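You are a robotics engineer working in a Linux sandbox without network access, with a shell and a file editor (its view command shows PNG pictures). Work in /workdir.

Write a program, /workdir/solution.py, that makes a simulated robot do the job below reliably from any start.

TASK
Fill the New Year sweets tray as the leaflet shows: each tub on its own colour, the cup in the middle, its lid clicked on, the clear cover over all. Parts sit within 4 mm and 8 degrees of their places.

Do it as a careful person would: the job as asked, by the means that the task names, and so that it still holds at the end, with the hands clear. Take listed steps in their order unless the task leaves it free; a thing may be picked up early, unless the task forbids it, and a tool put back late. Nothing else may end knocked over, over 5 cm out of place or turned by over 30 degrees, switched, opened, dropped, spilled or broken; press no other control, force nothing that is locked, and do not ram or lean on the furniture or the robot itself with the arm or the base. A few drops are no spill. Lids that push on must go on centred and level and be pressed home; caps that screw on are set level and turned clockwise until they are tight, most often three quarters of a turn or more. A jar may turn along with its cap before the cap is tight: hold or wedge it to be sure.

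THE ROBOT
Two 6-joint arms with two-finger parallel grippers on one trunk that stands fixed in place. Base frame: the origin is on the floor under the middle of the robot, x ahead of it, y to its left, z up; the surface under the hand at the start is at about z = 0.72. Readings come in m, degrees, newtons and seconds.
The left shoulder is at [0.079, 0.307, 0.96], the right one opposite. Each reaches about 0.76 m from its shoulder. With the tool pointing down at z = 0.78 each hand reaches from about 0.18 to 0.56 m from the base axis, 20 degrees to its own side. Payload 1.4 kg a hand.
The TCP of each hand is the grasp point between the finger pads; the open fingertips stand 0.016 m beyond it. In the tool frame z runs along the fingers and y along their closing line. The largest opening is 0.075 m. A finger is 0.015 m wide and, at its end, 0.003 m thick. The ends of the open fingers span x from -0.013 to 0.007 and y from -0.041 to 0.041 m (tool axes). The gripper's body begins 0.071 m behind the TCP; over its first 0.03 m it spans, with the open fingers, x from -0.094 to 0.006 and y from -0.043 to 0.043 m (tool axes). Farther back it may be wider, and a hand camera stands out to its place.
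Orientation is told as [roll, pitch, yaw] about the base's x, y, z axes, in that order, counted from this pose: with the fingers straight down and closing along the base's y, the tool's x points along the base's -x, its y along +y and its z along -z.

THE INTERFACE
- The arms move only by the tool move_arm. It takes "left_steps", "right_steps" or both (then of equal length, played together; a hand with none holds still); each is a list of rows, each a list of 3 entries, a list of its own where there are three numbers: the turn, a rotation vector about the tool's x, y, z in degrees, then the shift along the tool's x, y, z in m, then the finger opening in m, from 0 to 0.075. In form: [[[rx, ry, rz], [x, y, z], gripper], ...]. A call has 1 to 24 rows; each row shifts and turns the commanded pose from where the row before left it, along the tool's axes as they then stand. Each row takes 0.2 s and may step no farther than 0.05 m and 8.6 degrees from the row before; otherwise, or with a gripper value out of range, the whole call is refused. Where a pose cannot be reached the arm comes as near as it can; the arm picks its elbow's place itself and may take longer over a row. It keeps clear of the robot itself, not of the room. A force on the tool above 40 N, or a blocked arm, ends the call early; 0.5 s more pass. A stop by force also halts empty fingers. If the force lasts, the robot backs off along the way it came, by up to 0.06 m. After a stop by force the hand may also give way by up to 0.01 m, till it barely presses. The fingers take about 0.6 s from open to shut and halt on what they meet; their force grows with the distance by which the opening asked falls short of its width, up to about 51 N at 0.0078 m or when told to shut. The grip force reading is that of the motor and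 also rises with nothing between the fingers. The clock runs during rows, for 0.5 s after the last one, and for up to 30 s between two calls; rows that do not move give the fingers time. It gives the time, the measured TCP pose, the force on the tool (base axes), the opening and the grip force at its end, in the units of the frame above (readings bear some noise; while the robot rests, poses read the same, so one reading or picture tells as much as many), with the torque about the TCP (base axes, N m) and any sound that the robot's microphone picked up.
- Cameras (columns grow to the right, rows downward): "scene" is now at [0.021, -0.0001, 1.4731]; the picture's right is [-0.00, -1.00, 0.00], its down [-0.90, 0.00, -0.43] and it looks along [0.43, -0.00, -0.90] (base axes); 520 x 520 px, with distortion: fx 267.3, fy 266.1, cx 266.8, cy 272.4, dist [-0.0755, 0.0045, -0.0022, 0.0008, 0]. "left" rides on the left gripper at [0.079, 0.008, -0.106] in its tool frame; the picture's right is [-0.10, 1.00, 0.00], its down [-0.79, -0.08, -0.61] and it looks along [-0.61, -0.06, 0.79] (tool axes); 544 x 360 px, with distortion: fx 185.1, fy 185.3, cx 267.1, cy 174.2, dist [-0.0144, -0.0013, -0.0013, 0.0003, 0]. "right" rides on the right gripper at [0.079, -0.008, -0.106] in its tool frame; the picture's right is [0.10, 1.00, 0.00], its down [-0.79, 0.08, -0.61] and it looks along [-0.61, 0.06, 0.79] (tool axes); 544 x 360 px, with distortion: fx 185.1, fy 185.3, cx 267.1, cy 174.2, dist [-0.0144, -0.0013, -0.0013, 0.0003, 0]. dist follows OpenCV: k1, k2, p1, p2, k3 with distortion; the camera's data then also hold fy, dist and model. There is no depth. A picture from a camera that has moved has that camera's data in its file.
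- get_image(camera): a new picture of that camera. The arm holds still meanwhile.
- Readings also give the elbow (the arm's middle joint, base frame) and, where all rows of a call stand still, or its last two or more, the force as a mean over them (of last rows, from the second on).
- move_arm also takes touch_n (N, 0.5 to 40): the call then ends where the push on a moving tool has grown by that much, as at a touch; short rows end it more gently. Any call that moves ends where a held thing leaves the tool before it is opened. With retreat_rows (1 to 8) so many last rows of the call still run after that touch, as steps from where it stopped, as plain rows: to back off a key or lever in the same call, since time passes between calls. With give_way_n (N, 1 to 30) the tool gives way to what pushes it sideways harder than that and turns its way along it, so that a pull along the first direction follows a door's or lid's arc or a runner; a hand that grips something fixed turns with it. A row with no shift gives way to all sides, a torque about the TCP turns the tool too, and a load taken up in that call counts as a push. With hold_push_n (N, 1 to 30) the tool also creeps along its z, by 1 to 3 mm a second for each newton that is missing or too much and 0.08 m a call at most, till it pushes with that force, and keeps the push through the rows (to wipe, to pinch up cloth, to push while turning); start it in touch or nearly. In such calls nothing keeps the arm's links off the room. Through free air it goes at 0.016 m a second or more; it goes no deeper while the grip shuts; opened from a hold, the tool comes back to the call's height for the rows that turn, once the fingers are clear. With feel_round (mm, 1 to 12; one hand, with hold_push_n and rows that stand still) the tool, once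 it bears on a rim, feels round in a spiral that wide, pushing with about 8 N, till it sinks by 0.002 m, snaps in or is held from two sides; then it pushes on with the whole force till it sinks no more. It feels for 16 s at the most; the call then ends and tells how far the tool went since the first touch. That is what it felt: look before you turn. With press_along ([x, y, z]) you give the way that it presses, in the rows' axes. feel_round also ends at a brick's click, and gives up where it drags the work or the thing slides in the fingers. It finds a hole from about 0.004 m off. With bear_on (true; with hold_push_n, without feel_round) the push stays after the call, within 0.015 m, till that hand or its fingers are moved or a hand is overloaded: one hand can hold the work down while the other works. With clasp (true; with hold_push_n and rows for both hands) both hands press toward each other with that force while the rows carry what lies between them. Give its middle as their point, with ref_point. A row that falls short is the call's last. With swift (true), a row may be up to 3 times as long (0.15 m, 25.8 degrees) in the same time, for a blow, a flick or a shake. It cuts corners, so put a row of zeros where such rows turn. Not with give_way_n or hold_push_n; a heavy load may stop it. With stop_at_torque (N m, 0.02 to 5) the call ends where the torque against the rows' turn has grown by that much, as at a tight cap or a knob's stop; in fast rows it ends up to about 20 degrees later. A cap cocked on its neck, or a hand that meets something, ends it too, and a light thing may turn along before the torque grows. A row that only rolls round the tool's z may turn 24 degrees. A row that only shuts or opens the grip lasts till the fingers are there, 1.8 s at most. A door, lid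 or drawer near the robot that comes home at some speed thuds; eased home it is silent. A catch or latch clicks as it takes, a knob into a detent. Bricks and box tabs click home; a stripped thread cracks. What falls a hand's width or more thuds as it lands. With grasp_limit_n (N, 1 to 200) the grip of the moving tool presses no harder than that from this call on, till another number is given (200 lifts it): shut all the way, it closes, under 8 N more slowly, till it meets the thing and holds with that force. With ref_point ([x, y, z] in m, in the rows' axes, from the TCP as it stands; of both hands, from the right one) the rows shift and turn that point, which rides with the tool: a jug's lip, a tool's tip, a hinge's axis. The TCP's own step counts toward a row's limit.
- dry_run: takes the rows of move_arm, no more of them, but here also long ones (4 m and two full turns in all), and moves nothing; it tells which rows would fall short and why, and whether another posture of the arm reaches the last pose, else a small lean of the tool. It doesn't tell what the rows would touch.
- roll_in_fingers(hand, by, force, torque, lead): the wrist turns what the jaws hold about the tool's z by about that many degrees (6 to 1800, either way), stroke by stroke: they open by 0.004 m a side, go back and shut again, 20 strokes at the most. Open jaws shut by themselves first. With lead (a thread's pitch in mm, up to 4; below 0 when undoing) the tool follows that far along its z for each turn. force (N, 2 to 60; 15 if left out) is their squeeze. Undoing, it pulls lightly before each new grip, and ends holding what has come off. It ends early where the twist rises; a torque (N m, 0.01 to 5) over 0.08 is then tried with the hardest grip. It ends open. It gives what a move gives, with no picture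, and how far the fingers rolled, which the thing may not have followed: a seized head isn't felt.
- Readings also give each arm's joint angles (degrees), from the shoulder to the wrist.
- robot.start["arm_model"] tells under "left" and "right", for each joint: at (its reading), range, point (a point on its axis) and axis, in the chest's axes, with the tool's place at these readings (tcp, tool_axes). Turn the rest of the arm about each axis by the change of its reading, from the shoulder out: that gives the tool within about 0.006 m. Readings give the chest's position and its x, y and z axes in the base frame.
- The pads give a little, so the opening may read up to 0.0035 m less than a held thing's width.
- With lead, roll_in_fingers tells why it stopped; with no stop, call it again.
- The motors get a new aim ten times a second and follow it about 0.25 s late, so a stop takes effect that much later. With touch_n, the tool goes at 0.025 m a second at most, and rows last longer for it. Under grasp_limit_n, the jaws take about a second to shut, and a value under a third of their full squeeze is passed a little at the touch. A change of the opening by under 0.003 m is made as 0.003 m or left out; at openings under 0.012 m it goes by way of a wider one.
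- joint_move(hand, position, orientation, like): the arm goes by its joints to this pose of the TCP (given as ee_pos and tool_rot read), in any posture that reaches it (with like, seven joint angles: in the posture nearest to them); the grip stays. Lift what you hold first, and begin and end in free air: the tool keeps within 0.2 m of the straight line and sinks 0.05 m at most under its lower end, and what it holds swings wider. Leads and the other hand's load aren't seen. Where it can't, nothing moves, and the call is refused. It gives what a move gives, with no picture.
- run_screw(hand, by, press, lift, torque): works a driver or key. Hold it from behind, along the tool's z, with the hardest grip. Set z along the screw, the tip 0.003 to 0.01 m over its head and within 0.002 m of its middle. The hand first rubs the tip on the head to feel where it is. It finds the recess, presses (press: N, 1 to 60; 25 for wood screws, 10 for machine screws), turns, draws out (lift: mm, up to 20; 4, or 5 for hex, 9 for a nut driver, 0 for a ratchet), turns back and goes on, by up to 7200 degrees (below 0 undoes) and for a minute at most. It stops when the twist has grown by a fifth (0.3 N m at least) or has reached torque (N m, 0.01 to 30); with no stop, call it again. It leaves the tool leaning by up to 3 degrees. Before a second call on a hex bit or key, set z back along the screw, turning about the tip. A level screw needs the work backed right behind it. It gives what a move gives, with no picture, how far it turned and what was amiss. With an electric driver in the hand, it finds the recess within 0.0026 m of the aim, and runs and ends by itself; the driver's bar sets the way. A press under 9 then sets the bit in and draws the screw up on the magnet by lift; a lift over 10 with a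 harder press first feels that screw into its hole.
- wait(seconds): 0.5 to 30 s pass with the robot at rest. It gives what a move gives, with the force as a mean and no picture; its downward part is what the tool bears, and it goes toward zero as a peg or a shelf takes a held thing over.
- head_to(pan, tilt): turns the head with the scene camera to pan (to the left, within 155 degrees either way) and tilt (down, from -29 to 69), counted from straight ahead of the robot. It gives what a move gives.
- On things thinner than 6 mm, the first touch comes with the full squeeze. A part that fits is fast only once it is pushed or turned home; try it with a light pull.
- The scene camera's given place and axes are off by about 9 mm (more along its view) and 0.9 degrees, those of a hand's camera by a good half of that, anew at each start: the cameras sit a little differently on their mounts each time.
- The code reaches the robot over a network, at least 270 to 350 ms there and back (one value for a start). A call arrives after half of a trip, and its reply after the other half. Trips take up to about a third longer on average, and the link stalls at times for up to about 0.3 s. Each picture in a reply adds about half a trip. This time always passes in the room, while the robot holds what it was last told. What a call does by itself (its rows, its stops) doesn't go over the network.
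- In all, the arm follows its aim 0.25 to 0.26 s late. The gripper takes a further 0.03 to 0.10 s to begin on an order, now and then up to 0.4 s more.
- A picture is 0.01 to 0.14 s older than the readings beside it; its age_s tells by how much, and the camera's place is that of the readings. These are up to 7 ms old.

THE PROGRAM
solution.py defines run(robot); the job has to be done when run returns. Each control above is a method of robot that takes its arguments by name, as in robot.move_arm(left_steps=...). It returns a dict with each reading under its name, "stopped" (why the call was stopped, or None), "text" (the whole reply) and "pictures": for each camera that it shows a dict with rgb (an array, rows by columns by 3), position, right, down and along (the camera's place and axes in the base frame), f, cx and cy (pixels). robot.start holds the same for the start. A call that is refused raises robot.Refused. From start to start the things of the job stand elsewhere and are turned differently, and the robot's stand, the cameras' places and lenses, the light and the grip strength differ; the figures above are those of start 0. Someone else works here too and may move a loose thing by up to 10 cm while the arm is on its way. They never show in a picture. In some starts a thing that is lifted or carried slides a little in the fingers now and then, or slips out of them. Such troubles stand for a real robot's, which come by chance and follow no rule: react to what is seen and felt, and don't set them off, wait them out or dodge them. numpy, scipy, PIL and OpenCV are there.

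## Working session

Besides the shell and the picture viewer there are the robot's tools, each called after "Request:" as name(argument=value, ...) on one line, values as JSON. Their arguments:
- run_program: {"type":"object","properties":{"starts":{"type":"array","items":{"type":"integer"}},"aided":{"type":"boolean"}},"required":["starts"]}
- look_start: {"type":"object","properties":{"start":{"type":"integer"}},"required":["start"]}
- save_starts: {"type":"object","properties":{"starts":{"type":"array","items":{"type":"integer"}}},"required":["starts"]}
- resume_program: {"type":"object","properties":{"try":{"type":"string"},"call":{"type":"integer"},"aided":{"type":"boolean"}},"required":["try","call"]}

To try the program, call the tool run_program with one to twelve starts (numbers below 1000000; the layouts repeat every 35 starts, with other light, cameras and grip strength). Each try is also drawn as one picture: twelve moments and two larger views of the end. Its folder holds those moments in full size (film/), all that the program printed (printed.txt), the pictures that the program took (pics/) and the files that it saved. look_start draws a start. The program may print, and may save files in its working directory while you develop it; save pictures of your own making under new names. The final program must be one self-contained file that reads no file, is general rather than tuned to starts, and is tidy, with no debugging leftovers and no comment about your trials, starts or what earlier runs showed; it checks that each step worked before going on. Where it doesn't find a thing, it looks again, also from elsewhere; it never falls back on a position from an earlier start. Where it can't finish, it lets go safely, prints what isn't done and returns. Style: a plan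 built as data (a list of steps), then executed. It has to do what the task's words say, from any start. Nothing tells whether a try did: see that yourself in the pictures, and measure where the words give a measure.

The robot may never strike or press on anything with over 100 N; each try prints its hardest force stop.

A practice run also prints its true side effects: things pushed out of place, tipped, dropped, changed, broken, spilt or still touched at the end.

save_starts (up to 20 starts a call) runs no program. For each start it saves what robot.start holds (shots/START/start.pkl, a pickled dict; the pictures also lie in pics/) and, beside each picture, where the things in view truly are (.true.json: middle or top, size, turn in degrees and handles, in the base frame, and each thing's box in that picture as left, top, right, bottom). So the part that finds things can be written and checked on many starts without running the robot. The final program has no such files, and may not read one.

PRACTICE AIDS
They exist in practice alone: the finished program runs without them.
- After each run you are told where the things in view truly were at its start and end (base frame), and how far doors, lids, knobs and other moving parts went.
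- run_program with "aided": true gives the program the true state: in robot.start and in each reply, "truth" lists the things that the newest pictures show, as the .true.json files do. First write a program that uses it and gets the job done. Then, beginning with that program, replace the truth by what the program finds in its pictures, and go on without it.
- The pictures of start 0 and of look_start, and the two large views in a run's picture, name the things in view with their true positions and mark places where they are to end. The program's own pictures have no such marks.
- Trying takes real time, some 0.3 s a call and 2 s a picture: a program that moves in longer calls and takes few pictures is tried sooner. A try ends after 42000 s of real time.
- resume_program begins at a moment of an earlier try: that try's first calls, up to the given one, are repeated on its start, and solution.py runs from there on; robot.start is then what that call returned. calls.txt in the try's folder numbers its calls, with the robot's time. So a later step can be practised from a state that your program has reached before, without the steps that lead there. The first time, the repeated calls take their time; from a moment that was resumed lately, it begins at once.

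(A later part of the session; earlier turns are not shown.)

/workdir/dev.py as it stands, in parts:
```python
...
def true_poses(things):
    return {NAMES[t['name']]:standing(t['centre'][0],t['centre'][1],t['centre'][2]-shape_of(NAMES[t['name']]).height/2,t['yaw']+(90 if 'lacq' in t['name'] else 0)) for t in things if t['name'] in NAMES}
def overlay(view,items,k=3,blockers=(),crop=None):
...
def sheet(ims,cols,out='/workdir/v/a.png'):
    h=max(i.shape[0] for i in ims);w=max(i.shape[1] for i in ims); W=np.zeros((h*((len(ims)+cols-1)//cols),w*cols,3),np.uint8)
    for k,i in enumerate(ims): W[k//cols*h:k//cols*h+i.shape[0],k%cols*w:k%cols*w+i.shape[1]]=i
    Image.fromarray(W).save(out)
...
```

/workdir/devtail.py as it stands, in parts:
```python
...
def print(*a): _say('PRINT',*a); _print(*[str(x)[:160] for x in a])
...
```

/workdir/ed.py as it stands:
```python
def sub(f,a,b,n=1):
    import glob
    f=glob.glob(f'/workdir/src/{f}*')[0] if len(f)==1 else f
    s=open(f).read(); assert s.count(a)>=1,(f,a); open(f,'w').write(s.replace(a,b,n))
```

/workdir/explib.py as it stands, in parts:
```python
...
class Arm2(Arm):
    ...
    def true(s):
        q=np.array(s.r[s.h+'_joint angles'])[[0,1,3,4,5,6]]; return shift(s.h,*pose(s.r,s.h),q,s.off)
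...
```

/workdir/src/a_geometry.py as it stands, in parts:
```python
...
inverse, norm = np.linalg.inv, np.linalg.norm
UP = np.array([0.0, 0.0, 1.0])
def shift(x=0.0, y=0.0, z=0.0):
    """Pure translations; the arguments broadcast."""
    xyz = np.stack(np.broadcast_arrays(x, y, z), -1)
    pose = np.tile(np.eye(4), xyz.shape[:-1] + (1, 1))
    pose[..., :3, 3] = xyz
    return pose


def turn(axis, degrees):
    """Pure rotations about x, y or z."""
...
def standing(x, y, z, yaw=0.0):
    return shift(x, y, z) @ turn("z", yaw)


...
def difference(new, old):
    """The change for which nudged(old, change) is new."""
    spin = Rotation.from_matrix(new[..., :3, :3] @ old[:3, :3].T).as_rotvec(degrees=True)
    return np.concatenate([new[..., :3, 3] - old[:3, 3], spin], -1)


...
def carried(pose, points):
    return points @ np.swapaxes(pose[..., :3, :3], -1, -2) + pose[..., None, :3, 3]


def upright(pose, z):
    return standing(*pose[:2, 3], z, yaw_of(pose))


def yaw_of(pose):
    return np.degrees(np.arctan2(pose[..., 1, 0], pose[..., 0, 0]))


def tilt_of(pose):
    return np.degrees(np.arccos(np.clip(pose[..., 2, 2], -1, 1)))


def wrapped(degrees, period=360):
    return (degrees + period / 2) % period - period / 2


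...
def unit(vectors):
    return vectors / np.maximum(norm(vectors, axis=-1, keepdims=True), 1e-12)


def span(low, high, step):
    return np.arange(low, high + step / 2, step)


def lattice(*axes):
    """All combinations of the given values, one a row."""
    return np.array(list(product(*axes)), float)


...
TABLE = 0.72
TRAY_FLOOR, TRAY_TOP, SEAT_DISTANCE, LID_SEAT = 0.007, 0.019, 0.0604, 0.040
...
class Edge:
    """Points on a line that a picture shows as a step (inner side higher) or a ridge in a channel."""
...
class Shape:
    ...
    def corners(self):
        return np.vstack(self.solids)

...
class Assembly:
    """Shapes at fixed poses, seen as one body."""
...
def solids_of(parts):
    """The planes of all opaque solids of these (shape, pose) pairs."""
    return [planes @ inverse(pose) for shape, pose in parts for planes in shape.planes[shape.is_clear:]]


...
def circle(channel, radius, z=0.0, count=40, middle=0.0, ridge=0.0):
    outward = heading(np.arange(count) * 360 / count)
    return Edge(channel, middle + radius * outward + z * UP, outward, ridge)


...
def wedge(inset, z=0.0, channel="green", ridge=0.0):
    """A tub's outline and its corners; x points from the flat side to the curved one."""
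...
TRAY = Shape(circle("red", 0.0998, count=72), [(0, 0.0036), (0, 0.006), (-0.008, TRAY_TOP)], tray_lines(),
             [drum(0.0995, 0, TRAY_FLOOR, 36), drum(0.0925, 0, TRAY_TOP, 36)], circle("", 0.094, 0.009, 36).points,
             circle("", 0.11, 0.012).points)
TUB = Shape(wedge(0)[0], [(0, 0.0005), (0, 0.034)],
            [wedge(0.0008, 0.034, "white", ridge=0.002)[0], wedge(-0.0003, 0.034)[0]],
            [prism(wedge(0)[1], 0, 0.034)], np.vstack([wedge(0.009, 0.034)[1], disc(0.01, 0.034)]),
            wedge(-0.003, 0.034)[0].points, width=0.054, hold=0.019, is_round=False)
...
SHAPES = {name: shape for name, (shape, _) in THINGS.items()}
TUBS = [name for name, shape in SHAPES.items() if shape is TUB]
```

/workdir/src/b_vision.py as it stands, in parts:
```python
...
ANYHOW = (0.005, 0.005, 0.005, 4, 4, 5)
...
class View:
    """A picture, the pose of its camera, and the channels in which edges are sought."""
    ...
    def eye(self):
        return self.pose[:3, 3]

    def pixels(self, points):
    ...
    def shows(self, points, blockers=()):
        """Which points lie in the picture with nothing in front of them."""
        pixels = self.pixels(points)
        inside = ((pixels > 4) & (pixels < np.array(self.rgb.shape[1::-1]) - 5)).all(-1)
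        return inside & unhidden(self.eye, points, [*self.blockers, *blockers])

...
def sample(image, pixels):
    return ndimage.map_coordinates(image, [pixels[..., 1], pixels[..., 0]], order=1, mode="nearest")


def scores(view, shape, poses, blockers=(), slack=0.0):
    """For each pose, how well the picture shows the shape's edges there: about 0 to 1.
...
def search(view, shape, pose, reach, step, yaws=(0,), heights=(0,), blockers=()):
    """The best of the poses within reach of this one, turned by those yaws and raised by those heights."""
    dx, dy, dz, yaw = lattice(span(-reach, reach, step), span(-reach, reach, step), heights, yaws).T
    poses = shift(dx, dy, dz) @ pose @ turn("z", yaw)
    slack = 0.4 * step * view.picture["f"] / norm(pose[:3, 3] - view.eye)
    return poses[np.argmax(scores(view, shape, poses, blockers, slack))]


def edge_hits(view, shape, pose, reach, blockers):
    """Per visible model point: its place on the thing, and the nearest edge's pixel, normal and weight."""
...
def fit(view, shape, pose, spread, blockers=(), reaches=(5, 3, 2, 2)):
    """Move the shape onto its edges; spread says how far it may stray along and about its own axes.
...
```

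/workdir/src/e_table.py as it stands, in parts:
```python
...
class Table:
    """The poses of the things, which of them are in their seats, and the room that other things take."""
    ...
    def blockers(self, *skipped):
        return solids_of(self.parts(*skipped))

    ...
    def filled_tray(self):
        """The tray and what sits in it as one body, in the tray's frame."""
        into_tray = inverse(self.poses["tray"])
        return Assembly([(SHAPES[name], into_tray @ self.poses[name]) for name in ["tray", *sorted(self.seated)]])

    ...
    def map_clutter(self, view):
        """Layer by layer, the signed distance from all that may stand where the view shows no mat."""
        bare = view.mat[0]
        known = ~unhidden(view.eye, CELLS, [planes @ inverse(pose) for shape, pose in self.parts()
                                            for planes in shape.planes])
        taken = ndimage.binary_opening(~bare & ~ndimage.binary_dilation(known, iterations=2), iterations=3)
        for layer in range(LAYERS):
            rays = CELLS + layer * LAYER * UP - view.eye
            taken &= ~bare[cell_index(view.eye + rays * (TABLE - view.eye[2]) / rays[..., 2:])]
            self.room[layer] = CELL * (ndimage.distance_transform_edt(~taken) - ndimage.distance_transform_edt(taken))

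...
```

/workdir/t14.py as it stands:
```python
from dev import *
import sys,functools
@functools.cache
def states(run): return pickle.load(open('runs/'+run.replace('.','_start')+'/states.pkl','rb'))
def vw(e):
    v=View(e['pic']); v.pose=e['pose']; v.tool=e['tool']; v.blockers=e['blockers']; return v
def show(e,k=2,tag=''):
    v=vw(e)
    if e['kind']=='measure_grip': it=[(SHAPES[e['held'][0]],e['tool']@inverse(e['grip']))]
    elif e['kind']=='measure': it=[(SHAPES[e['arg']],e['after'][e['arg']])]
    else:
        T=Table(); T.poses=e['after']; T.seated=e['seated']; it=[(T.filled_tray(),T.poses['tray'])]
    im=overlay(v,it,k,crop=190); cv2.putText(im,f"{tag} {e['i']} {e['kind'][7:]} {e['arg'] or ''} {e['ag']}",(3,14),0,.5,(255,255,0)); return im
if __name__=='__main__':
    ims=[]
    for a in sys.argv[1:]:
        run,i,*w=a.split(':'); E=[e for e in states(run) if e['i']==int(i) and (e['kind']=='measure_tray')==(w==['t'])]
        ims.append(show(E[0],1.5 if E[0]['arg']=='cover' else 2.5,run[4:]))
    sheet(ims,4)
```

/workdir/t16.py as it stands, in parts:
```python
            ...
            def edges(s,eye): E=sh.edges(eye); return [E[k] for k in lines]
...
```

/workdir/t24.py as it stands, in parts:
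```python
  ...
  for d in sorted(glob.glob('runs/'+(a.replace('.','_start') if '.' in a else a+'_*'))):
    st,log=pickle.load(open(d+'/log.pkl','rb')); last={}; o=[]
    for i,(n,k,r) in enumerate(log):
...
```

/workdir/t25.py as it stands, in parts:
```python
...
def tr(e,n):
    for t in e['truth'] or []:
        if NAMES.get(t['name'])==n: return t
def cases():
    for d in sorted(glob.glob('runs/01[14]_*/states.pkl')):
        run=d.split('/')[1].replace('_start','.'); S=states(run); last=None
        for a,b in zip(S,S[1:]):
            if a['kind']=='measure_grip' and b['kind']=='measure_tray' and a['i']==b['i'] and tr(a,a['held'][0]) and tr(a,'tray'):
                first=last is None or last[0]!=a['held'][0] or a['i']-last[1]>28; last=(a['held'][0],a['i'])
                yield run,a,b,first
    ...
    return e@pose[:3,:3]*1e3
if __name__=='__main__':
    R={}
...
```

View /workdir/v/a.png

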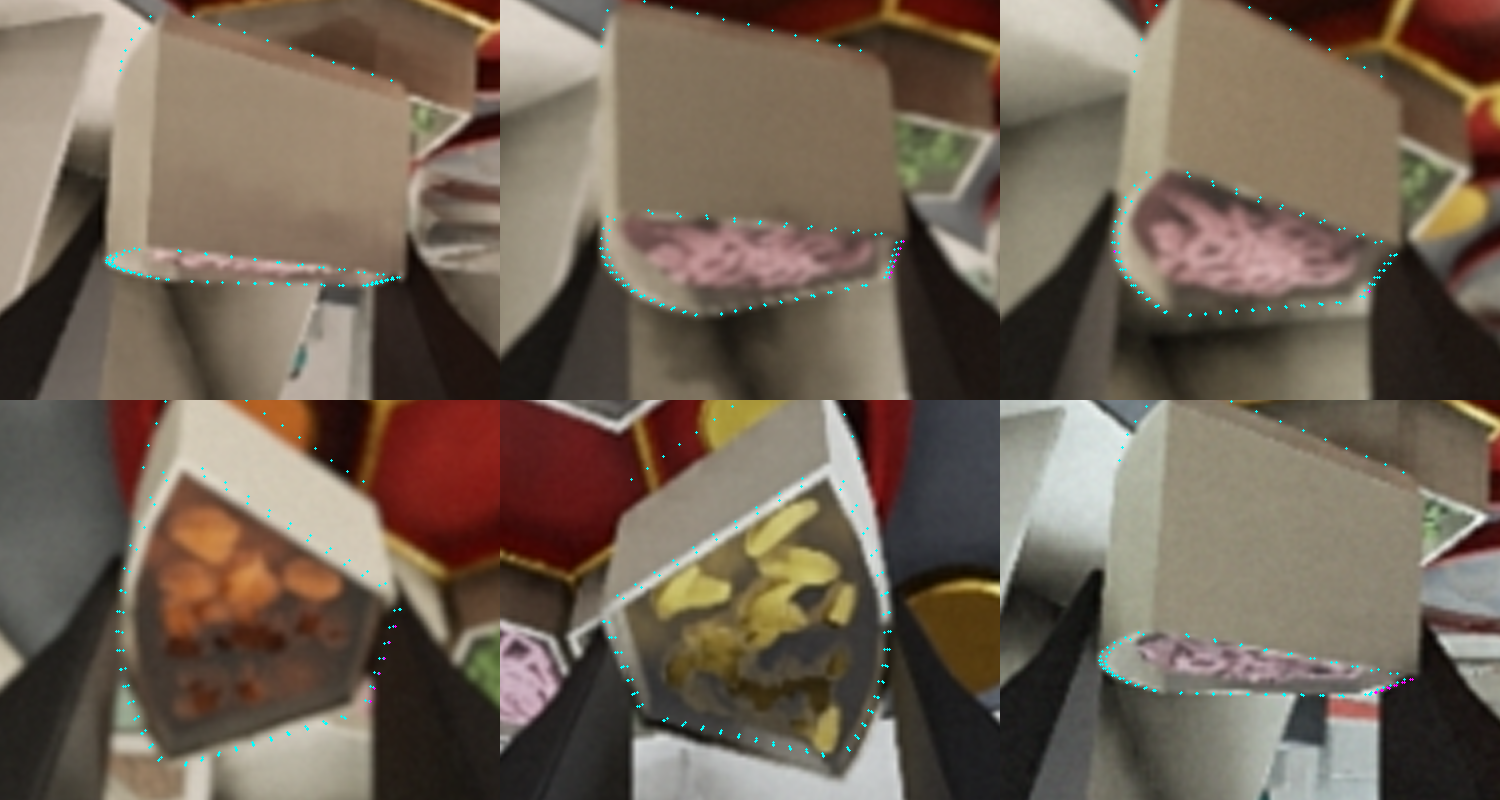

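```bash
cd /workdir && cat > t28.py <<'EOF'
# benchmark set for in-hand poses -> held.pkl
from t25 import *
out=[]
for run,a,b,first in cases():
    n=a['held'][0]; st,log=pickle.load(open('runs/'+run.replace('.','_start')+'/log.pkl','rb')) if not out or out[-1]['run']!=run else (st,log)
    hand=log[a['i']-1][1]['camera']; op=[r for m,k,r in log[:a['i']] if hand+'_opening' in r][-1][hand+'_opening']
    T=b['after']['tray']; t=tr(a,'tray'); th=tr(a,n)
    TT=standing(t['centre'][0],t['centre'][1],TABLE,t['yaw']+90); TT=TT@turn('z',60*round(wrapped(yaw_of(T)-yaw_of(TT))/60))
    c=carried(T@inverse(TT),np.array([th['centre']]))[0]
    c=np.array(th['centre'])+T[:3,3]-TT[:3,3]+np.cross(np.radians(difference(T,upright(T,0))[3:]),np.array(th['centre'])-TT[:3,3])
    out.append(dict(run=run,i=a['i'],name=n,pic=a['pic'],pose=a['pose'],tool=a['tool'],blockers=a['blockers'],grip=a['held'][1],old=a['tool']@inverse(a['grip']),opening=op,centre=c,yaw=th['yaw']+wrapped(yaw_of(T)-yaw_of(TT)),tilt=th.get('tilt',0),first=first,tray=T))
pickle.dump(out,open('held.pkl','wb')); print(len(out),Counter(o['name'] for o in out)); print(th)
EOF
python t28.py; grep -o '"name": "[a-z ]*tub".\{0,200\}' shots/0/pics/000_scene.true.json | head -2
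```

```text
99 Counter({'pink tub': 24, 'green tub': 15, 'white tub': 14, 'yellow tub': 14, 'orange tub': 10, 'brown tub': 9, 'cup': 6, 'lid': 5, 'cover': 2})
{'name': 'coconut ribbon tub', 'centre': [0.56, -0.101, 0.787], 'size': [0.054, 0.083, 0.034], 'yaw': -29.0, 'tilt': 1, 'foot_top_z': [0.77, 0.805]}
"name": "candied kumquat tub", "centre": [0.384, -0.287, 0.737], "size": [0.054, 0.083, 0.034], "yaw": 1.0, "tilt": 0, "foot_top_z": [0.72, 0.754], "box": [345, 264, 373, 285]}, {"name": "coconut ribbon tub", "centre": [0.232, -0
"name": "pumpkin seed tub", "centre": [0.417, -0.18, 0.737], "size": [0.054, 0.083, 0.034], "yaw": 91.0, "tilt": 0, "foot_top_z": [0.72, 0.754], "box": [315, 251, 335, 279]}, {"name": "candied ginger tub", "centre": [0.565, -0
```

```bash
cd /workdir && python - <<'EOF'
from ed import sub
sub('a','''        points = rim.points + grow[..., None] * rim.outward + z[..., None] * UP
        return [Edge(rim.channel, points, rim.outward)] + self.lines
''','''        points = rim.points + grow[..., None] * rim.outward + z[..., None] * UP
        return [Edge(rim.channel, points, rim.outward), *self.lines, *self.flanks(eye)]

    def flanks(self, eye):
        """The upright lines in which a tall thing's walls end to the left and to the right."""
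        if not self.is_tall:
            return []
        sight = unit((self.corners - eye[..., None, :]) * [1, 1, 0])
        bearing = (sight * np.cross(eye, UP)[..., None, :]).sum(-1)
        ends = self.corners[np.stack([bearing.argmin(-1), bearing.argmax(-1)], -1).repeat(FLANK_POINTS, -1)] * [1, 1, 0]
        heights = np.tile(np.linspace(0.1, 0.9, FLANK_POINTS), 2)[:, None] * self.height
        return [Edge("any", ends + heights * UP, unit(ends), along=UP + 0 * ends)]
''')
sub('a','''    is_clear: bool = False
''','''    is_clear: bool = False
    is_tall: bool = False
''')
sub('a','''SPOTS = ''','''FLANK_POINTS = 6
SPOTS = ''')
sub('b','''        channel = self.channels[edge.channel]
        if not edge.ridge:
            reach = normal * (1.0 + slack)
            return sample(channel, pixels - reach) - sample(channel, pixels + reach)
''','''        if not edge.ridge:
            reach = normal * (1.0 + slack)
            steps = [sample(channel, pixels - reach) - sample(channel, pixels + reach)
                     for channel in (self.logs if edge.channel == "any" else [self.channels[edge.channel]])]
            return norm(steps, axis=0) * ANY if edge.channel == "any" else steps[0]
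        channel = self.channels[edge.channel]
''')
sub('b','''        du, dv =''','''        self.logs = np.moveaxis(np.log(self.rgb + 25), -1, 0)
        du, dv =''')
sub('b','''CELL = 0.004
''','''ANY = 0.6
CELL = 0.004
''')
EOF
cat > t29.py <<'EOF'
from dev import *
import sys
from multiprocessing import Pool
H=[h for h in pickle.load(open('held.pkl','rb')) if h['name'] in TUBS and h['tilt']<13 and not (h['run'],h['i']) in [('014.5',367)]]
def tub(sil,lines,tall): return replace(TUB,outline=wedge(0,0,sil)[0],lines=lines,is_tall=tall)
W=lambda i,c,r=0.0:wedge(i,0.034,c,r)[0]
def inner(i,c):
    e=W(i,c); return Edge(c,e.points,-e.outward)
V={'old':TUB,
 'tall':tub('green',TUB.lines,True),
 'any':tub('any',[W(.0008,'white',.002),W(0,'any')],True),
 'anyin':tub('any',[inner(.0016,'white'),W(0,'any')],True),
 'anyany':tub('any',[W(.0016,'any'),W(0,'any')],True),
 'anyin1':tub('any',[inner(.0016,'white')],True),
 'anyr':tub('any',[W(.0008,'white',.002)],True),
}
def vw(h):
    v=View(h['pic']); v.pose=h['pose']; v.tool=h['tool']; v.blockers=h['blockers']; return v
def err(h,P): return (carried(P,np.array([[0,0,.017]]))[0]-h['centre'])@P[:3,:3]*1e3
def est(h,v,sh,w=None):
    sq=Assembly([(sh,np.diag([h['opening']/.054,1,1,1]))]); ex=h['tool']@inverse(h['grip'])
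    sw,y,z=lattice(span(-8,8,4),span(-.012,.012,.001),span(-.009,.005,.001)).T
    S=ex@shift(z=.019)@turn('x',sw)@shift(0,y,z-.019)
    sc=scores(v,sq,S,slack=0.3)-0.02*np.sqrt((y/.003)**2+(z/.002)**2+(sw/3)**2)
    P,ag=fit(v,sq,S[sc.argmax()],(0.001,0.002,0.002,2,1.5,2),reaches=(3,2,2))
    return P,ag,scores(v,sq,P[None])[0]
def one(h):
    v=vw(h); return [est(h,v,V[k]) for k in K]
def report(k,E):
    E=np.array(E); y=np.abs(E[:,1]); print(f'{k:8}','mean',E.mean(0).round(2),'sd',E.std(0).round(2),'y>1.5/2.5/4',(y>1.5).sum(),(y>2.5).sum(),(y>4).sum(),len(y))
if __name__=='__main__':
    K=sys.argv[1:] or list(V)
    R=Pool(2).map(one,H); pickle.dump((K,R),open('r29.pkl','wb'))
    report('logged',[err(h,h['old']) for h in H])
    for j,k in enumerate(K): report(k,[err(h,r[j][0]) for h,r in zip(H,R)])
EOF
time OMP_NUM_THREADS=1 timeout 560 python t29.py
```

```text
logged   mean [ 0.27 -0.74  0.94] sd [0.66 1.66 1.64] y>1.5/2.5/4 30 13 5 82
old      mean [ 0.32 -0.56  0.5 ] sd [0.65 1.95 2.03] y>1.5/2.5/4 33 13 5 82
tall     mean [ 0.33 -0.54  0.8 ] sd [0.64 1.89 1.88] y>1.5/2.5/4 32 12 6 82
any      mean [ 0.39 -0.78  0.8 ] sd [0.65 2.07 1.55] y>1.5/2.5/4 42 16 9 82
anyin    mean [ 0.42 -0.65  0.61] sd [0.77 2.38 1.44] y>1.5/2.5/4 35 19 8 82
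anyany   mean [ 0.41 -0.79  1.14] sd [0.76 2.35 1.53] y>1.5/2.5/4 33 19 11 82
anyin1   mean [ 0.46 -0.84  0.46] sd [0.71 2.03 1.24] y>1.5/2.5/4 34 12 9 82
anyr     mean [ 0.37 -0.61  1.17] sd [0.63 1.84 1.2 ] y>1.5/2.5/4 33 12 7 82
real	1m11.074s
user	2m8.092s
sys	0m4.727s
```

```bash
cd /workdir && cat > t30.py <<'EOF'
from t29 import *
K,R=pickle.load(open('r29.pkl','rb')); j=K.index(sys.argv[1]); o=np.argsort([-abs(err(h,r[j][0])[1]) for h,r in zip(H,R)]); ims=[]
for i in o[int(sys.argv[2]):int(sys.argv[3])]:
    h=H[i]; P=R[i][j][0]; v=vw(h); sq=Assembly([(V[K[j]],np.diag([h['opening']/.054,1,1,1]))]); k=3.5
    im=overlay(v,[(sq,P)],k); c=v.pixels(carried(P,np.array([[0,0,.02]]))[0])*k; y=int(np.clip(c[1]-200,0,360*k-400)); x=int(np.clip(c[0]-190,0,544*k-380)); im=im[y:y+400,x:x+380].copy()
    cv2.putText(im,f"{h['run'][4:]}:{h['i']} {err(h,P).round(1)} {tilt_of(P):.0f}/{h['tilt']} {R[i][j][2]:.2f}",(3,390),0,.55,(255,255,0),2); ims.append(im)
sheet(ims,4)
EOF
python t30.py anyin1 0 12
```

```text
(no output)
```

View /workdir/v/a.png

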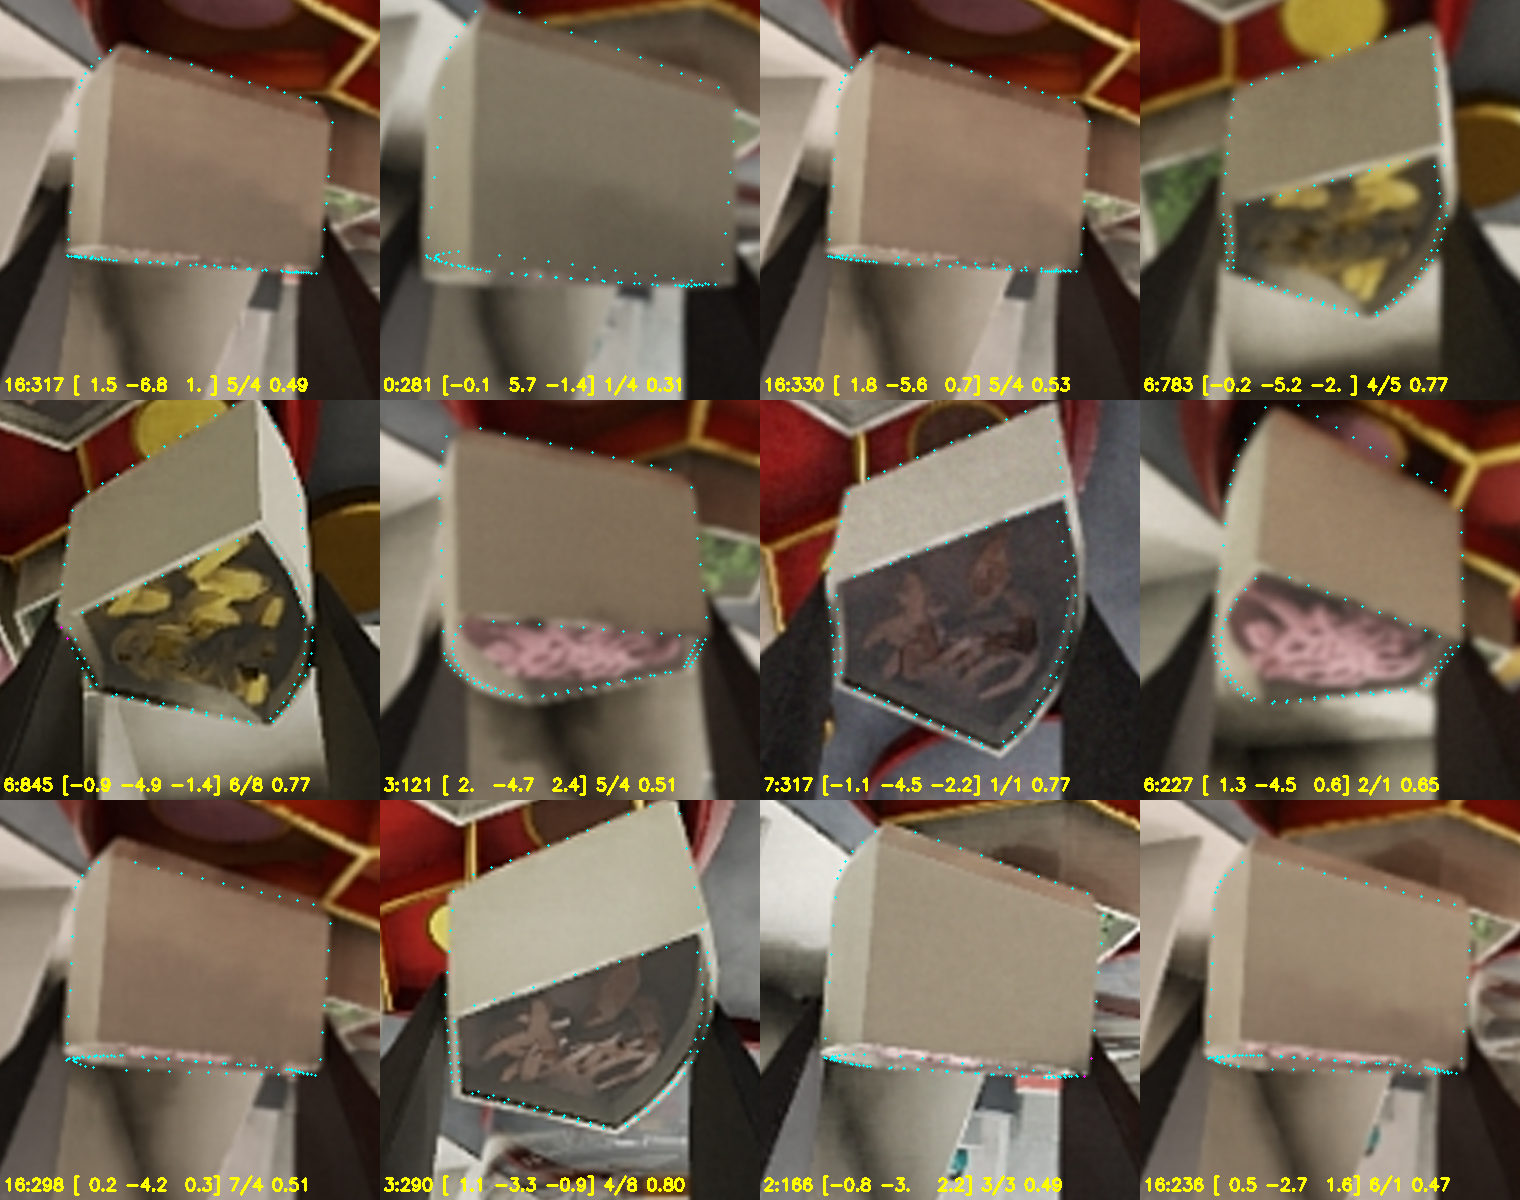

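```bash
cd /workdir && cat > t31.py <<'EOF'
from t29 import *
ims=[]
for h in H:
    if f"{h['run'][4:]}:{h['i']}" not in sys.argv[1:]: continue
    P=h['old'].copy(); P=turn('z',wrapped(h['yaw']-yaw_of(P)))@P; P[:3,3]+=h['centre']-carried(P,np.array([[0,0,.017]]))[0]
    v=vw(h); k=6; im=cv2.resize(h['pic']['rgb'],None,fx=k,fy=k,interpolation=cv2.INTER_CUBIC); c=wedge(0)[1]
    for z in (0,.034):
        cv2.polylines(im,[np.round((v.pixels(carried(P,c+z*UP))+.5)*k-.5).astype(np.int32)],True,(0,255,255),1)
    for q in c[[0,8,9,10]]: cv2.polylines(im,[np.round((v.pixels(carried(P,np.array([q,q+.034*UP])))+.5)*k-.5).astype(np.int32)],False,(0,255,255),1)
    c=v.pixels(carried(P,np.array([[0,0,.02]]))[0])*k; y=int(np.clip(c[1]-330,0,360*k-620)); x=int(np.clip(c[0]-300,0,544*k-600)); im=im[y:y+620,x:x+600].copy()
    cv2.putText(im,f"{h['run'][4:]}:{h['i']} {h['opening']} {tilt_of(P):.0f}/{h['tilt']}",(3,610),0,.55,(255,255,0),2); ims.append(im)
sheet(ims,3)
EOF
python t31.py 16:236 2:166 8:169 7:317 7:396 6:783
```

```text
(no output)
```

View /workdir/v/a.png

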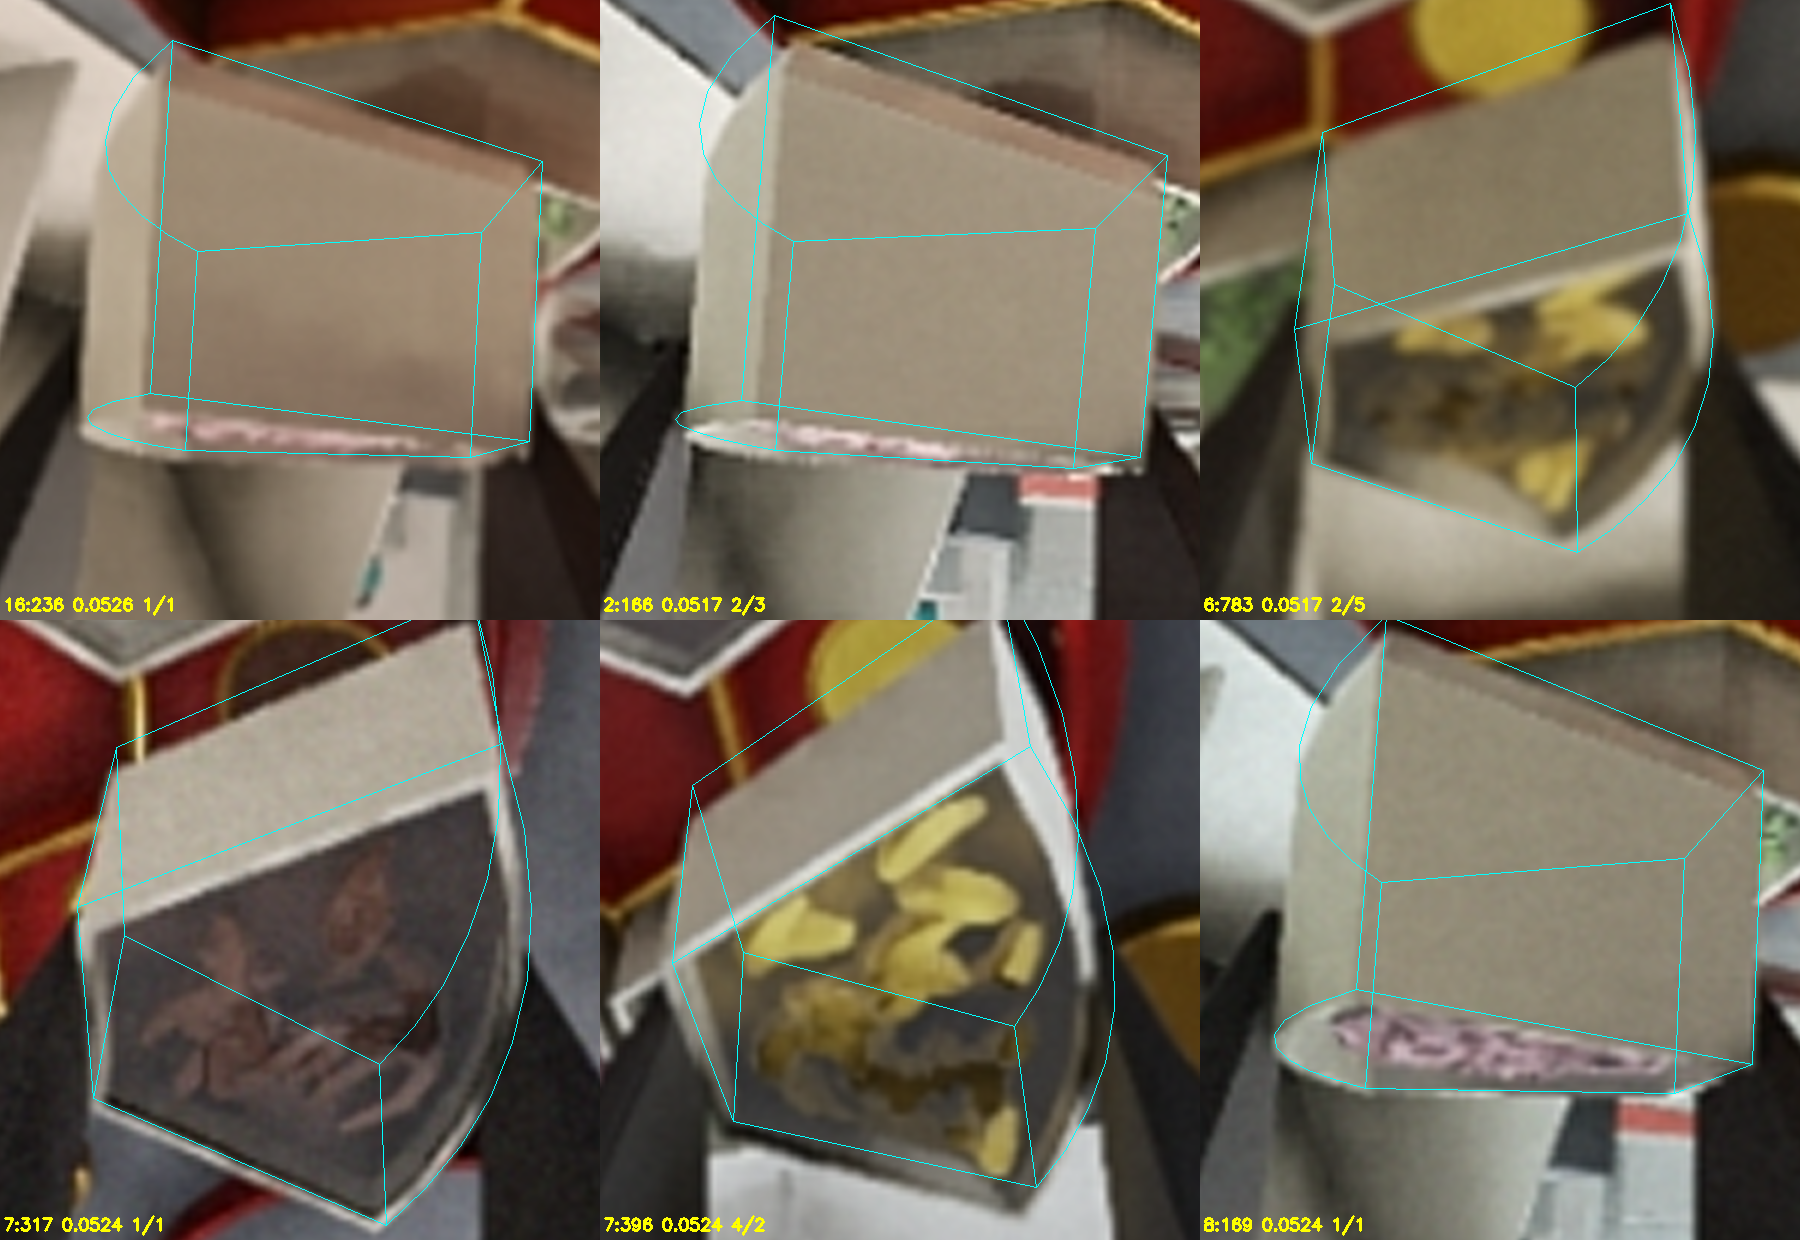

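```bash
cd /workdir && cat > ba2.py <<'EOF'
from t25 import *
from multiprocessing import Pool
import sys
def pics():
    for d in sorted(glob.glob('runs/01[14]_*/states.pkl')):
        run=d.split('/')[1].replace('_start','.'); seen=set()
        for e in states(run)[::-1]:
            if e['i'] in seen or e['held'] or e['kind']=='measure_grip': continue
            seen.add(e['i']); yield run,e
def groups(name,shape,k,edge,n):
    if k==0: return [f'{name} sil z{z*1e3:.1f}' for z in edge.points[:,2]]
    if name=='tray' and k==1: return (['hex']*6+['spoke']*9)*6
    return [f'{name} line{k}']*n
def one(a):
    run,e=a; v=vw(e); T=Table(); tp=true_poses([t for t in e['truth'] if t.get('tilt',0)==0]); 
    if 'tray' not in tp: return None
    tp={n:upright(p,TABLE+(0.007 if p[2,3]>.724 else 0)) for n,p in tp.items() if p[2,3]<.729 and n not in('cover',)}
    T.poses=true_poses(e['truth']); T.poses.update(tp)
    if not v.shows(carried(tp['tray'],TRAY.face)).mean()>.5: return None
    est=e['after']['tray']; est=est@turn('z',60*round(wrapped(yaw_of(tp['tray'])-yaw_of(est))/60)); M=tp['tray']@inverse(est)
    v.pose=M@v.pose; v.blockers=[b@inverse(M) for b in v.blockers]
    P,ag=fit(v,TRAY,search(v,TRAY,tp['tray'],.004,.002,blockers=T.blockers('tray')),ANYHOW,T.blockers('tray'))
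    if ag<.55: return None
    M=tp['tray']@inverse(P); v.pose=M@v.pose; v.blockers=[b@inverse(M) for b in v.blockers]
    rows=[]; names=[]
    for n,p in tp.items():
        sh=SHAPES[n]; bl=T.blockers(n)
        if norm(p[:3,3]-v.eye)>.28: continue
        q,ag=fit(v,sh,p,(.002,.002,.002,.3,.3,1),bl)
        if ag<.6 or norm(q[:3,3]-p[:3,3])>.006: continue
        names.append(n); cls=n.split()[-1]
        for k,ed in enumerate(sh.edges(carried(inverse(q),v.eye[None])[0])):
            ed=Edge(ed.channel,ed.points,ed.outward,ed.ridge,ed.along); G=np.array(groups(cls,sh,k,ed,len(ed.points)))
            one_=types.SimpleNamespace(edges=lambda eye:[ed]); seen=v.shows(carried(q,ed.points),bl)
            pts,tg,nr,w=edge_hits(v,one_,q,2,bl); out=ed.outward[seen]; G=G[seen]
            if not len(pts): continue
            w=w/(1+(((v.pixels(carried(q,pts))-tg)*nr).sum(-1)/.6)**2)
            X=carried(p,pts); r=((v.pixels(X)-tg)*nr).sum(-1); J=np.stack([((v.pixels(X+1e-4*a)-v.pixels(X))*nr).sum(-1)/.1 for a in np.eye(3)],1)
            for i in range(len(pts)): rows.append((len(names)-1,G[i],r[i],w[i],J[i],X[i]-v.eye,X[i]-p[:3,3],p[:3,:3]@out[i],p[2,3]>.724,unit(p[:3,:3]@pts[i]*[1,1,0])))
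    return rows if len(names)>1 and 'tray' in names else None
import types
if __name__=='__main__':
    R=[r for r in Pool(2).map(one,list(pics()),4) if r]; pickle.dump(R,open('ba2.pkl','wb')); print(len(R))
EOF
cat > ba3.py <<'EOF'
import pickle,numpy as np,sys,collections
R=pickle.load(open('ba2.pkl','rb')); cnt=collections.Counter(r[1] for P in R for r in P)
G=sorted(g for g in cnt if cnt[g]>40); ix={g:2*i for i,g in enumerate(G)}; N=2*len(G)+2
def solve(R):
  A=np.eye(N)/2.**2; b=np.zeros(N)
  for P in R:
    P=[r for r in P if r[1] in ix]; m=max(r[0] for r in P)+1; L=6+3*m; J=np.zeros((len(P),L+N))
    for j,(o,g,r,w,D,c,q,out,seat,rad) in zip(J,P):
        j[:3]=D; j[3:6]=np.cross(c,D)*17.45; j[6+3*o:8+3*o]=D[:2]; j[8+3*o]=np.cross(q,D)[2]*17.45
        j[L+ix[g]]=D@out; j[L+ix[g]+1]=D[2]; j[-2]=D[2]*seat; j[-1]=(D@rad)*(g=='tray line2')
    r=np.array([p[2] for p in P]); w=np.array([p[3] for p in P])/.6**2
    H=J.T*w@J; g=J.T@(w*r); H[:L,:L]+=np.diag([1e-3]*6+[1/.3**2]*(3*m))
    K=H[L:,:L]@np.linalg.inv(H[:L,:L]); A+=H[L:,L:]-K@H[:L,L:]; b+=g[L:]-K@g[:L]
  k=ix['tub line1']+1; A[k,k]+=1e6
  return -np.linalg.solve(A,b)
X=[solve(R),solve(R[:len(R)//2]),solve(R[len(R)//2:])]
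for g in G: print(f'{g:18}',cnt[g],'grow',[round(float(x[ix[g]]),2) for x in X],'dz',[round(float(x[ix[g]+1]),2) for x in X])
print('seat dz',[x[-2].round(2) for x in X],'spot dist',[x[-1].round(2) for x in X])
EOF
time OMP_NUM_THREADS=1 timeout 560 python ba2.py; python ba3.py; python -c "
import json
for t in json.load(open('shots/0/pics/000_scene.true.json')) if 0 else []: pass
import re;s=open('shots/0/pics/000_scene.true.json').read(); print(re.findall(r'\"name\": \"(?:lacq|melon|gold cup|clear)[^}]*',s))"
```

```text
119
cup line1          557 grow [0.06, 0.0, 0.12] dz [0.33, 0.39, 0.31]
cup sil z0.5       127 grow [0.33, 0.43, 0.27] dz [2.64, 3.16, 2.33]
cup sil z40.8      100 grow [0.48, 0.38, 0.54] dz [-0.78, -0.36, -0.91]
cup sil z46.0      232 grow [0.02, 0.03, -0.02] dz [0.62, 0.61, 0.72]
hex                2486 grow [-0.3, -0.3, -0.31] dz [-0.06, -0.07, -0.06]
lid sil z1.5       313 grow [-0.25, -0.2, -0.29] dz [-0.65, -0.42, -0.79]
lid sil z11.0      127 grow [0.2, -0.11, 0.81] dz [-0.82, -0.56, -1.3]
lid sil z9.7       409 grow [0.18, 0.1, 0.22] dz [-0.77, -0.8, -0.77]
spoke              2492 grow [-0.03, -0.04, -0.02] dz [0.01, -0.02, 0.06]
tray line2         2889 grow [0.1, 0.1, 0.1] dz [0.07, 0.09, 0.02]
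tray sil z19.0     1430 grow [-0.71, -0.87, -0.5] dz [-0.67, -0.57, -0.87]
tray sil z3.6      697 grow [0.04, 0.08, -0.03] dz [1.36, 1.67, 0.64]
tray sil z6.0      1436 grow [-0.06, -0.04, -0.08] dz [-0.11, -0.25, 0.01]
tub line1          15658 grow [0.05, 0.08, 0.04] dz [-0.0, -0.0, -0.0]
tub line2          15465 grow [0.17, 0.17, 0.17] dz [0.06, 0.05, 0.07]
tub sil z0.5       432 grow [-0.09, -0.1, -0.04] dz [2.01, 1.85, 2.27]
tub sil z34.0      9741 grow [0.29, 0.27, 0.31] dz [0.31, 0.33, 0.3]
seat dz [np.float64(-0.25), np.float64(-0.24), np.float64(-0.26)] spot dist [np.float64(-0.39), np.float64(-0.42), np.float64(-0.36)]
['"name": "lacquer sweets tray", "centre": [0.46, -0.02, 0.729], "size": [0.199, 0.199, 0.019], "yaw": -90.0, "tilt": 0, "foot_top_z": [0.72, 0.739], "box": [242, 229, 304, 283]', '"name": "melon seed cup", "centre": [0.251, -0.068, 0.743], "size": [0.056, 0.056, 0.046], "yaw": 2.0, "tilt": 0, "foot_top_z": [0.72, 0.766], "box": [280, 304, 301, 327]', '"name": "clear tray cover", "centre": [0.46, 0.22, 0.759], "size": [0.194, 0.194, 0.078], "yaw": -90.0, "tilt": 0, "foot_top_z": [0.72, 0.798], "box": [166, 221, 230, 282]', '"name": "gold cup lid", "centre": [0.545, 0.098, 0.725], "size": [0.057, 0.057, 0.011], "yaw": 180.0, "tilt": 0, "foot_top_z": [0.72, 0.731], "box": [230, 225, 247, 241]']
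real	0m19.975s
user	0m33.999s
sys	0m2.156s
```

```bash
cd /workdir && python - <<'EOF'
from ed import sub
sub('a','SPOTS = 0.0607 *','SPOTS = 0.0603 *')
sub('a','top + 0.0356 * a','top + 0.0353 * a'); sub('a','(0.0356 * b, 6)','(0.0353 * b, 6)')
sub('a','circle("green", 0.0162,','circle("green", 0.0163,')
sub('a','[(0, 0.0036), (0, 0.006), (-0.008, TRAY_TOP)]','[(0, 0.0049), (0, 0.0059), (-0.0087, 0.0183)]')
sub('a','[(0, 0.0005), (0, 0.034)],','[(-0.002, 0), (0, 0.0025), (0.0004, 0.0342)],')
sub('a','wedge(-0.0003, 0.034)[0]]','wedge(-0.0005, 0.034)[0]]')
sub('a','[(0, 0.0005), (0, 0.0408), (-0.002, 0.046)]','[(0.0003, 0.003), (0.0005, 0.04), (-0.002, 0.0466)]')
sub('a','0.0246, 0.046,','0.0246, 0.0463,')
sub('a','[(0, 0.0015), (0, 0.0097), (-0.0015, 0.011)]','[(-0.0002, 0.0009), (0.0002, 0.009), (-0.0013, 0.0103)]')
sub('b','self.logs = np.moveaxis(np.log(self.rgb + 25), -1, 0)','self.logs = red, green, blue')
sub('b','ANY = 0.6','ANY = 0.9')
EOF
OMP_NUM_THREADS=1 timeout 560 python ba2.py; python ba3.py
python - <<'EOF'
s=open('/workdir/t28.py').read()
s=s.replace("T=b['after']['tray'];","TB=Table(); TB.poses=b['after']; TB.seated=b['seated']; T=fit(vw(b),TB.filled_tray(),b['after']['tray'],(0.005,0.005,0.004,0.7,0.7,3),solids_of([(SHAPES[n],a['tool']@inverse(a['grip']))])+TB.blockers('tray',*TB.seated),(3,2,2))[0];")
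open('/workdir/t28.py','w').write(s)
s=open('/workdir/t29.py').read()
s=s.replace("W(0,'any')","W(-.0003,'any')")
open('/workdir/t29.py','w').write(s)
EOF
OMP_NUM_THREADS=1 python t28.py >/dev/null;  OMP_NUM_THREADS=1 timeout 560 python t29.py
```

```text
121
cup line1          538 grow [0.06, -0.01, 0.12] dz [-0.03, 0.15, -0.15]
cup sil z3.0       120 grow [0.21, 0.24, 0.16] dz [0.66, 1.1, 0.28]
cup sil z40.0      97 grow [0.1, 0.02, 0.16] dz [-0.11, 0.29, -0.34]
cup sil z46.6      225 grow [0.07, 0.03, 0.06] dz [-0.02, 0.11, -0.04]
hex                2574 grow [-0.09, -0.08, -0.09] dz [-0.1, -0.1, -0.12]
lid sil z0.9       270 grow [-0.41, -0.53, -0.22] dz [-0.86, -1.51, -0.34]
lid sil z10.3      109 grow [-0.55, -1.29, 0.8] dz [0.06, 0.22, -0.78]
lid sil z9.0       378 grow [0.11, 0.0, 0.15] dz [-0.47, -0.62, -0.36]
spoke              2528 grow [-0.04, -0.05, -0.02] dz [-0.04, -0.06, -0.01]
tray line2         2933 grow [0.12, 0.11, 0.13] dz [0.12, 0.14, 0.09]
tray sil z18.3     1376 grow [-0.3, -0.35, -0.18] dz [-0.11, -0.06, -0.26]
tray sil z4.9      663 grow [0.09, 0.13, 0.01] dz [0.37, 0.64, -0.47]
tray sil z5.9      1554 grow [-0.02, 0.03, -0.04] dz [-0.12, -0.24, -0.03]
tub line1          16387 grow [0.02, 0.03, 0.01] dz [-0.0, -0.0, 0.0]
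tub line2          16100 grow [-0.01, -0.02, -0.0] dz [0.06, 0.04, 0.07]
tub sil z0.0       95 grow [-0.05, -0.03, -0.21] dz [0.34, 0.34, 0.34]
tub sil z2.5       335 grow [-0.07, -0.06, -0.1] dz [0.49, 0.55, 0.36]
tub sil z34.2      10271 grow [-0.05, -0.07, -0.03] dz [0.14, 0.14, 0.13]
seat dz [np.float64(-0.36), np.float64(-0.33), np.float64(-0.4)] spot dist [np.float64(-0.13), np.float64(-0.13), np.float64(-0.13)]
logged   mean [ 0.13 -0.54  0.93] sd [0.64 1.54 1.73] y>1.5/2.5/4 27 9 1 82
old      mean [ 0.12 -0.36  0.51] sd [0.62 2.13 2.26] y>1.5/2.5/4 39 15 4 82
tall     mean [ 0.15 -0.52  0.69] sd [0.6  1.83 2.1 ] y>1.5/2.5/4 35 12 3 82
any      mean [ 0.19 -0.66  0.54] sd [0.59 1.67 1.51] y>1.5/2.5/4 32 13 2 82
anyin    mean [ 0.22 -0.68  0.6 ] sd [0.62 1.76 1.36] y>1.5/2.5/4 25 10 4 82
anyany   mean [ 0.22 -0.75  0.86] sd [0.62 2.05 1.32] y>1.5/2.5/4 26 19 5 82
anyin1   mean [ 0.22 -0.72  0.68] sd [0.59 1.8  1.34] y>1.5/2.5/4 27 13 4 82
anyr     mean [ 0.16 -0.53  0.86] sd [0.6  1.74 1.73] y>1.5/2.5/4 34 12 4 82
```

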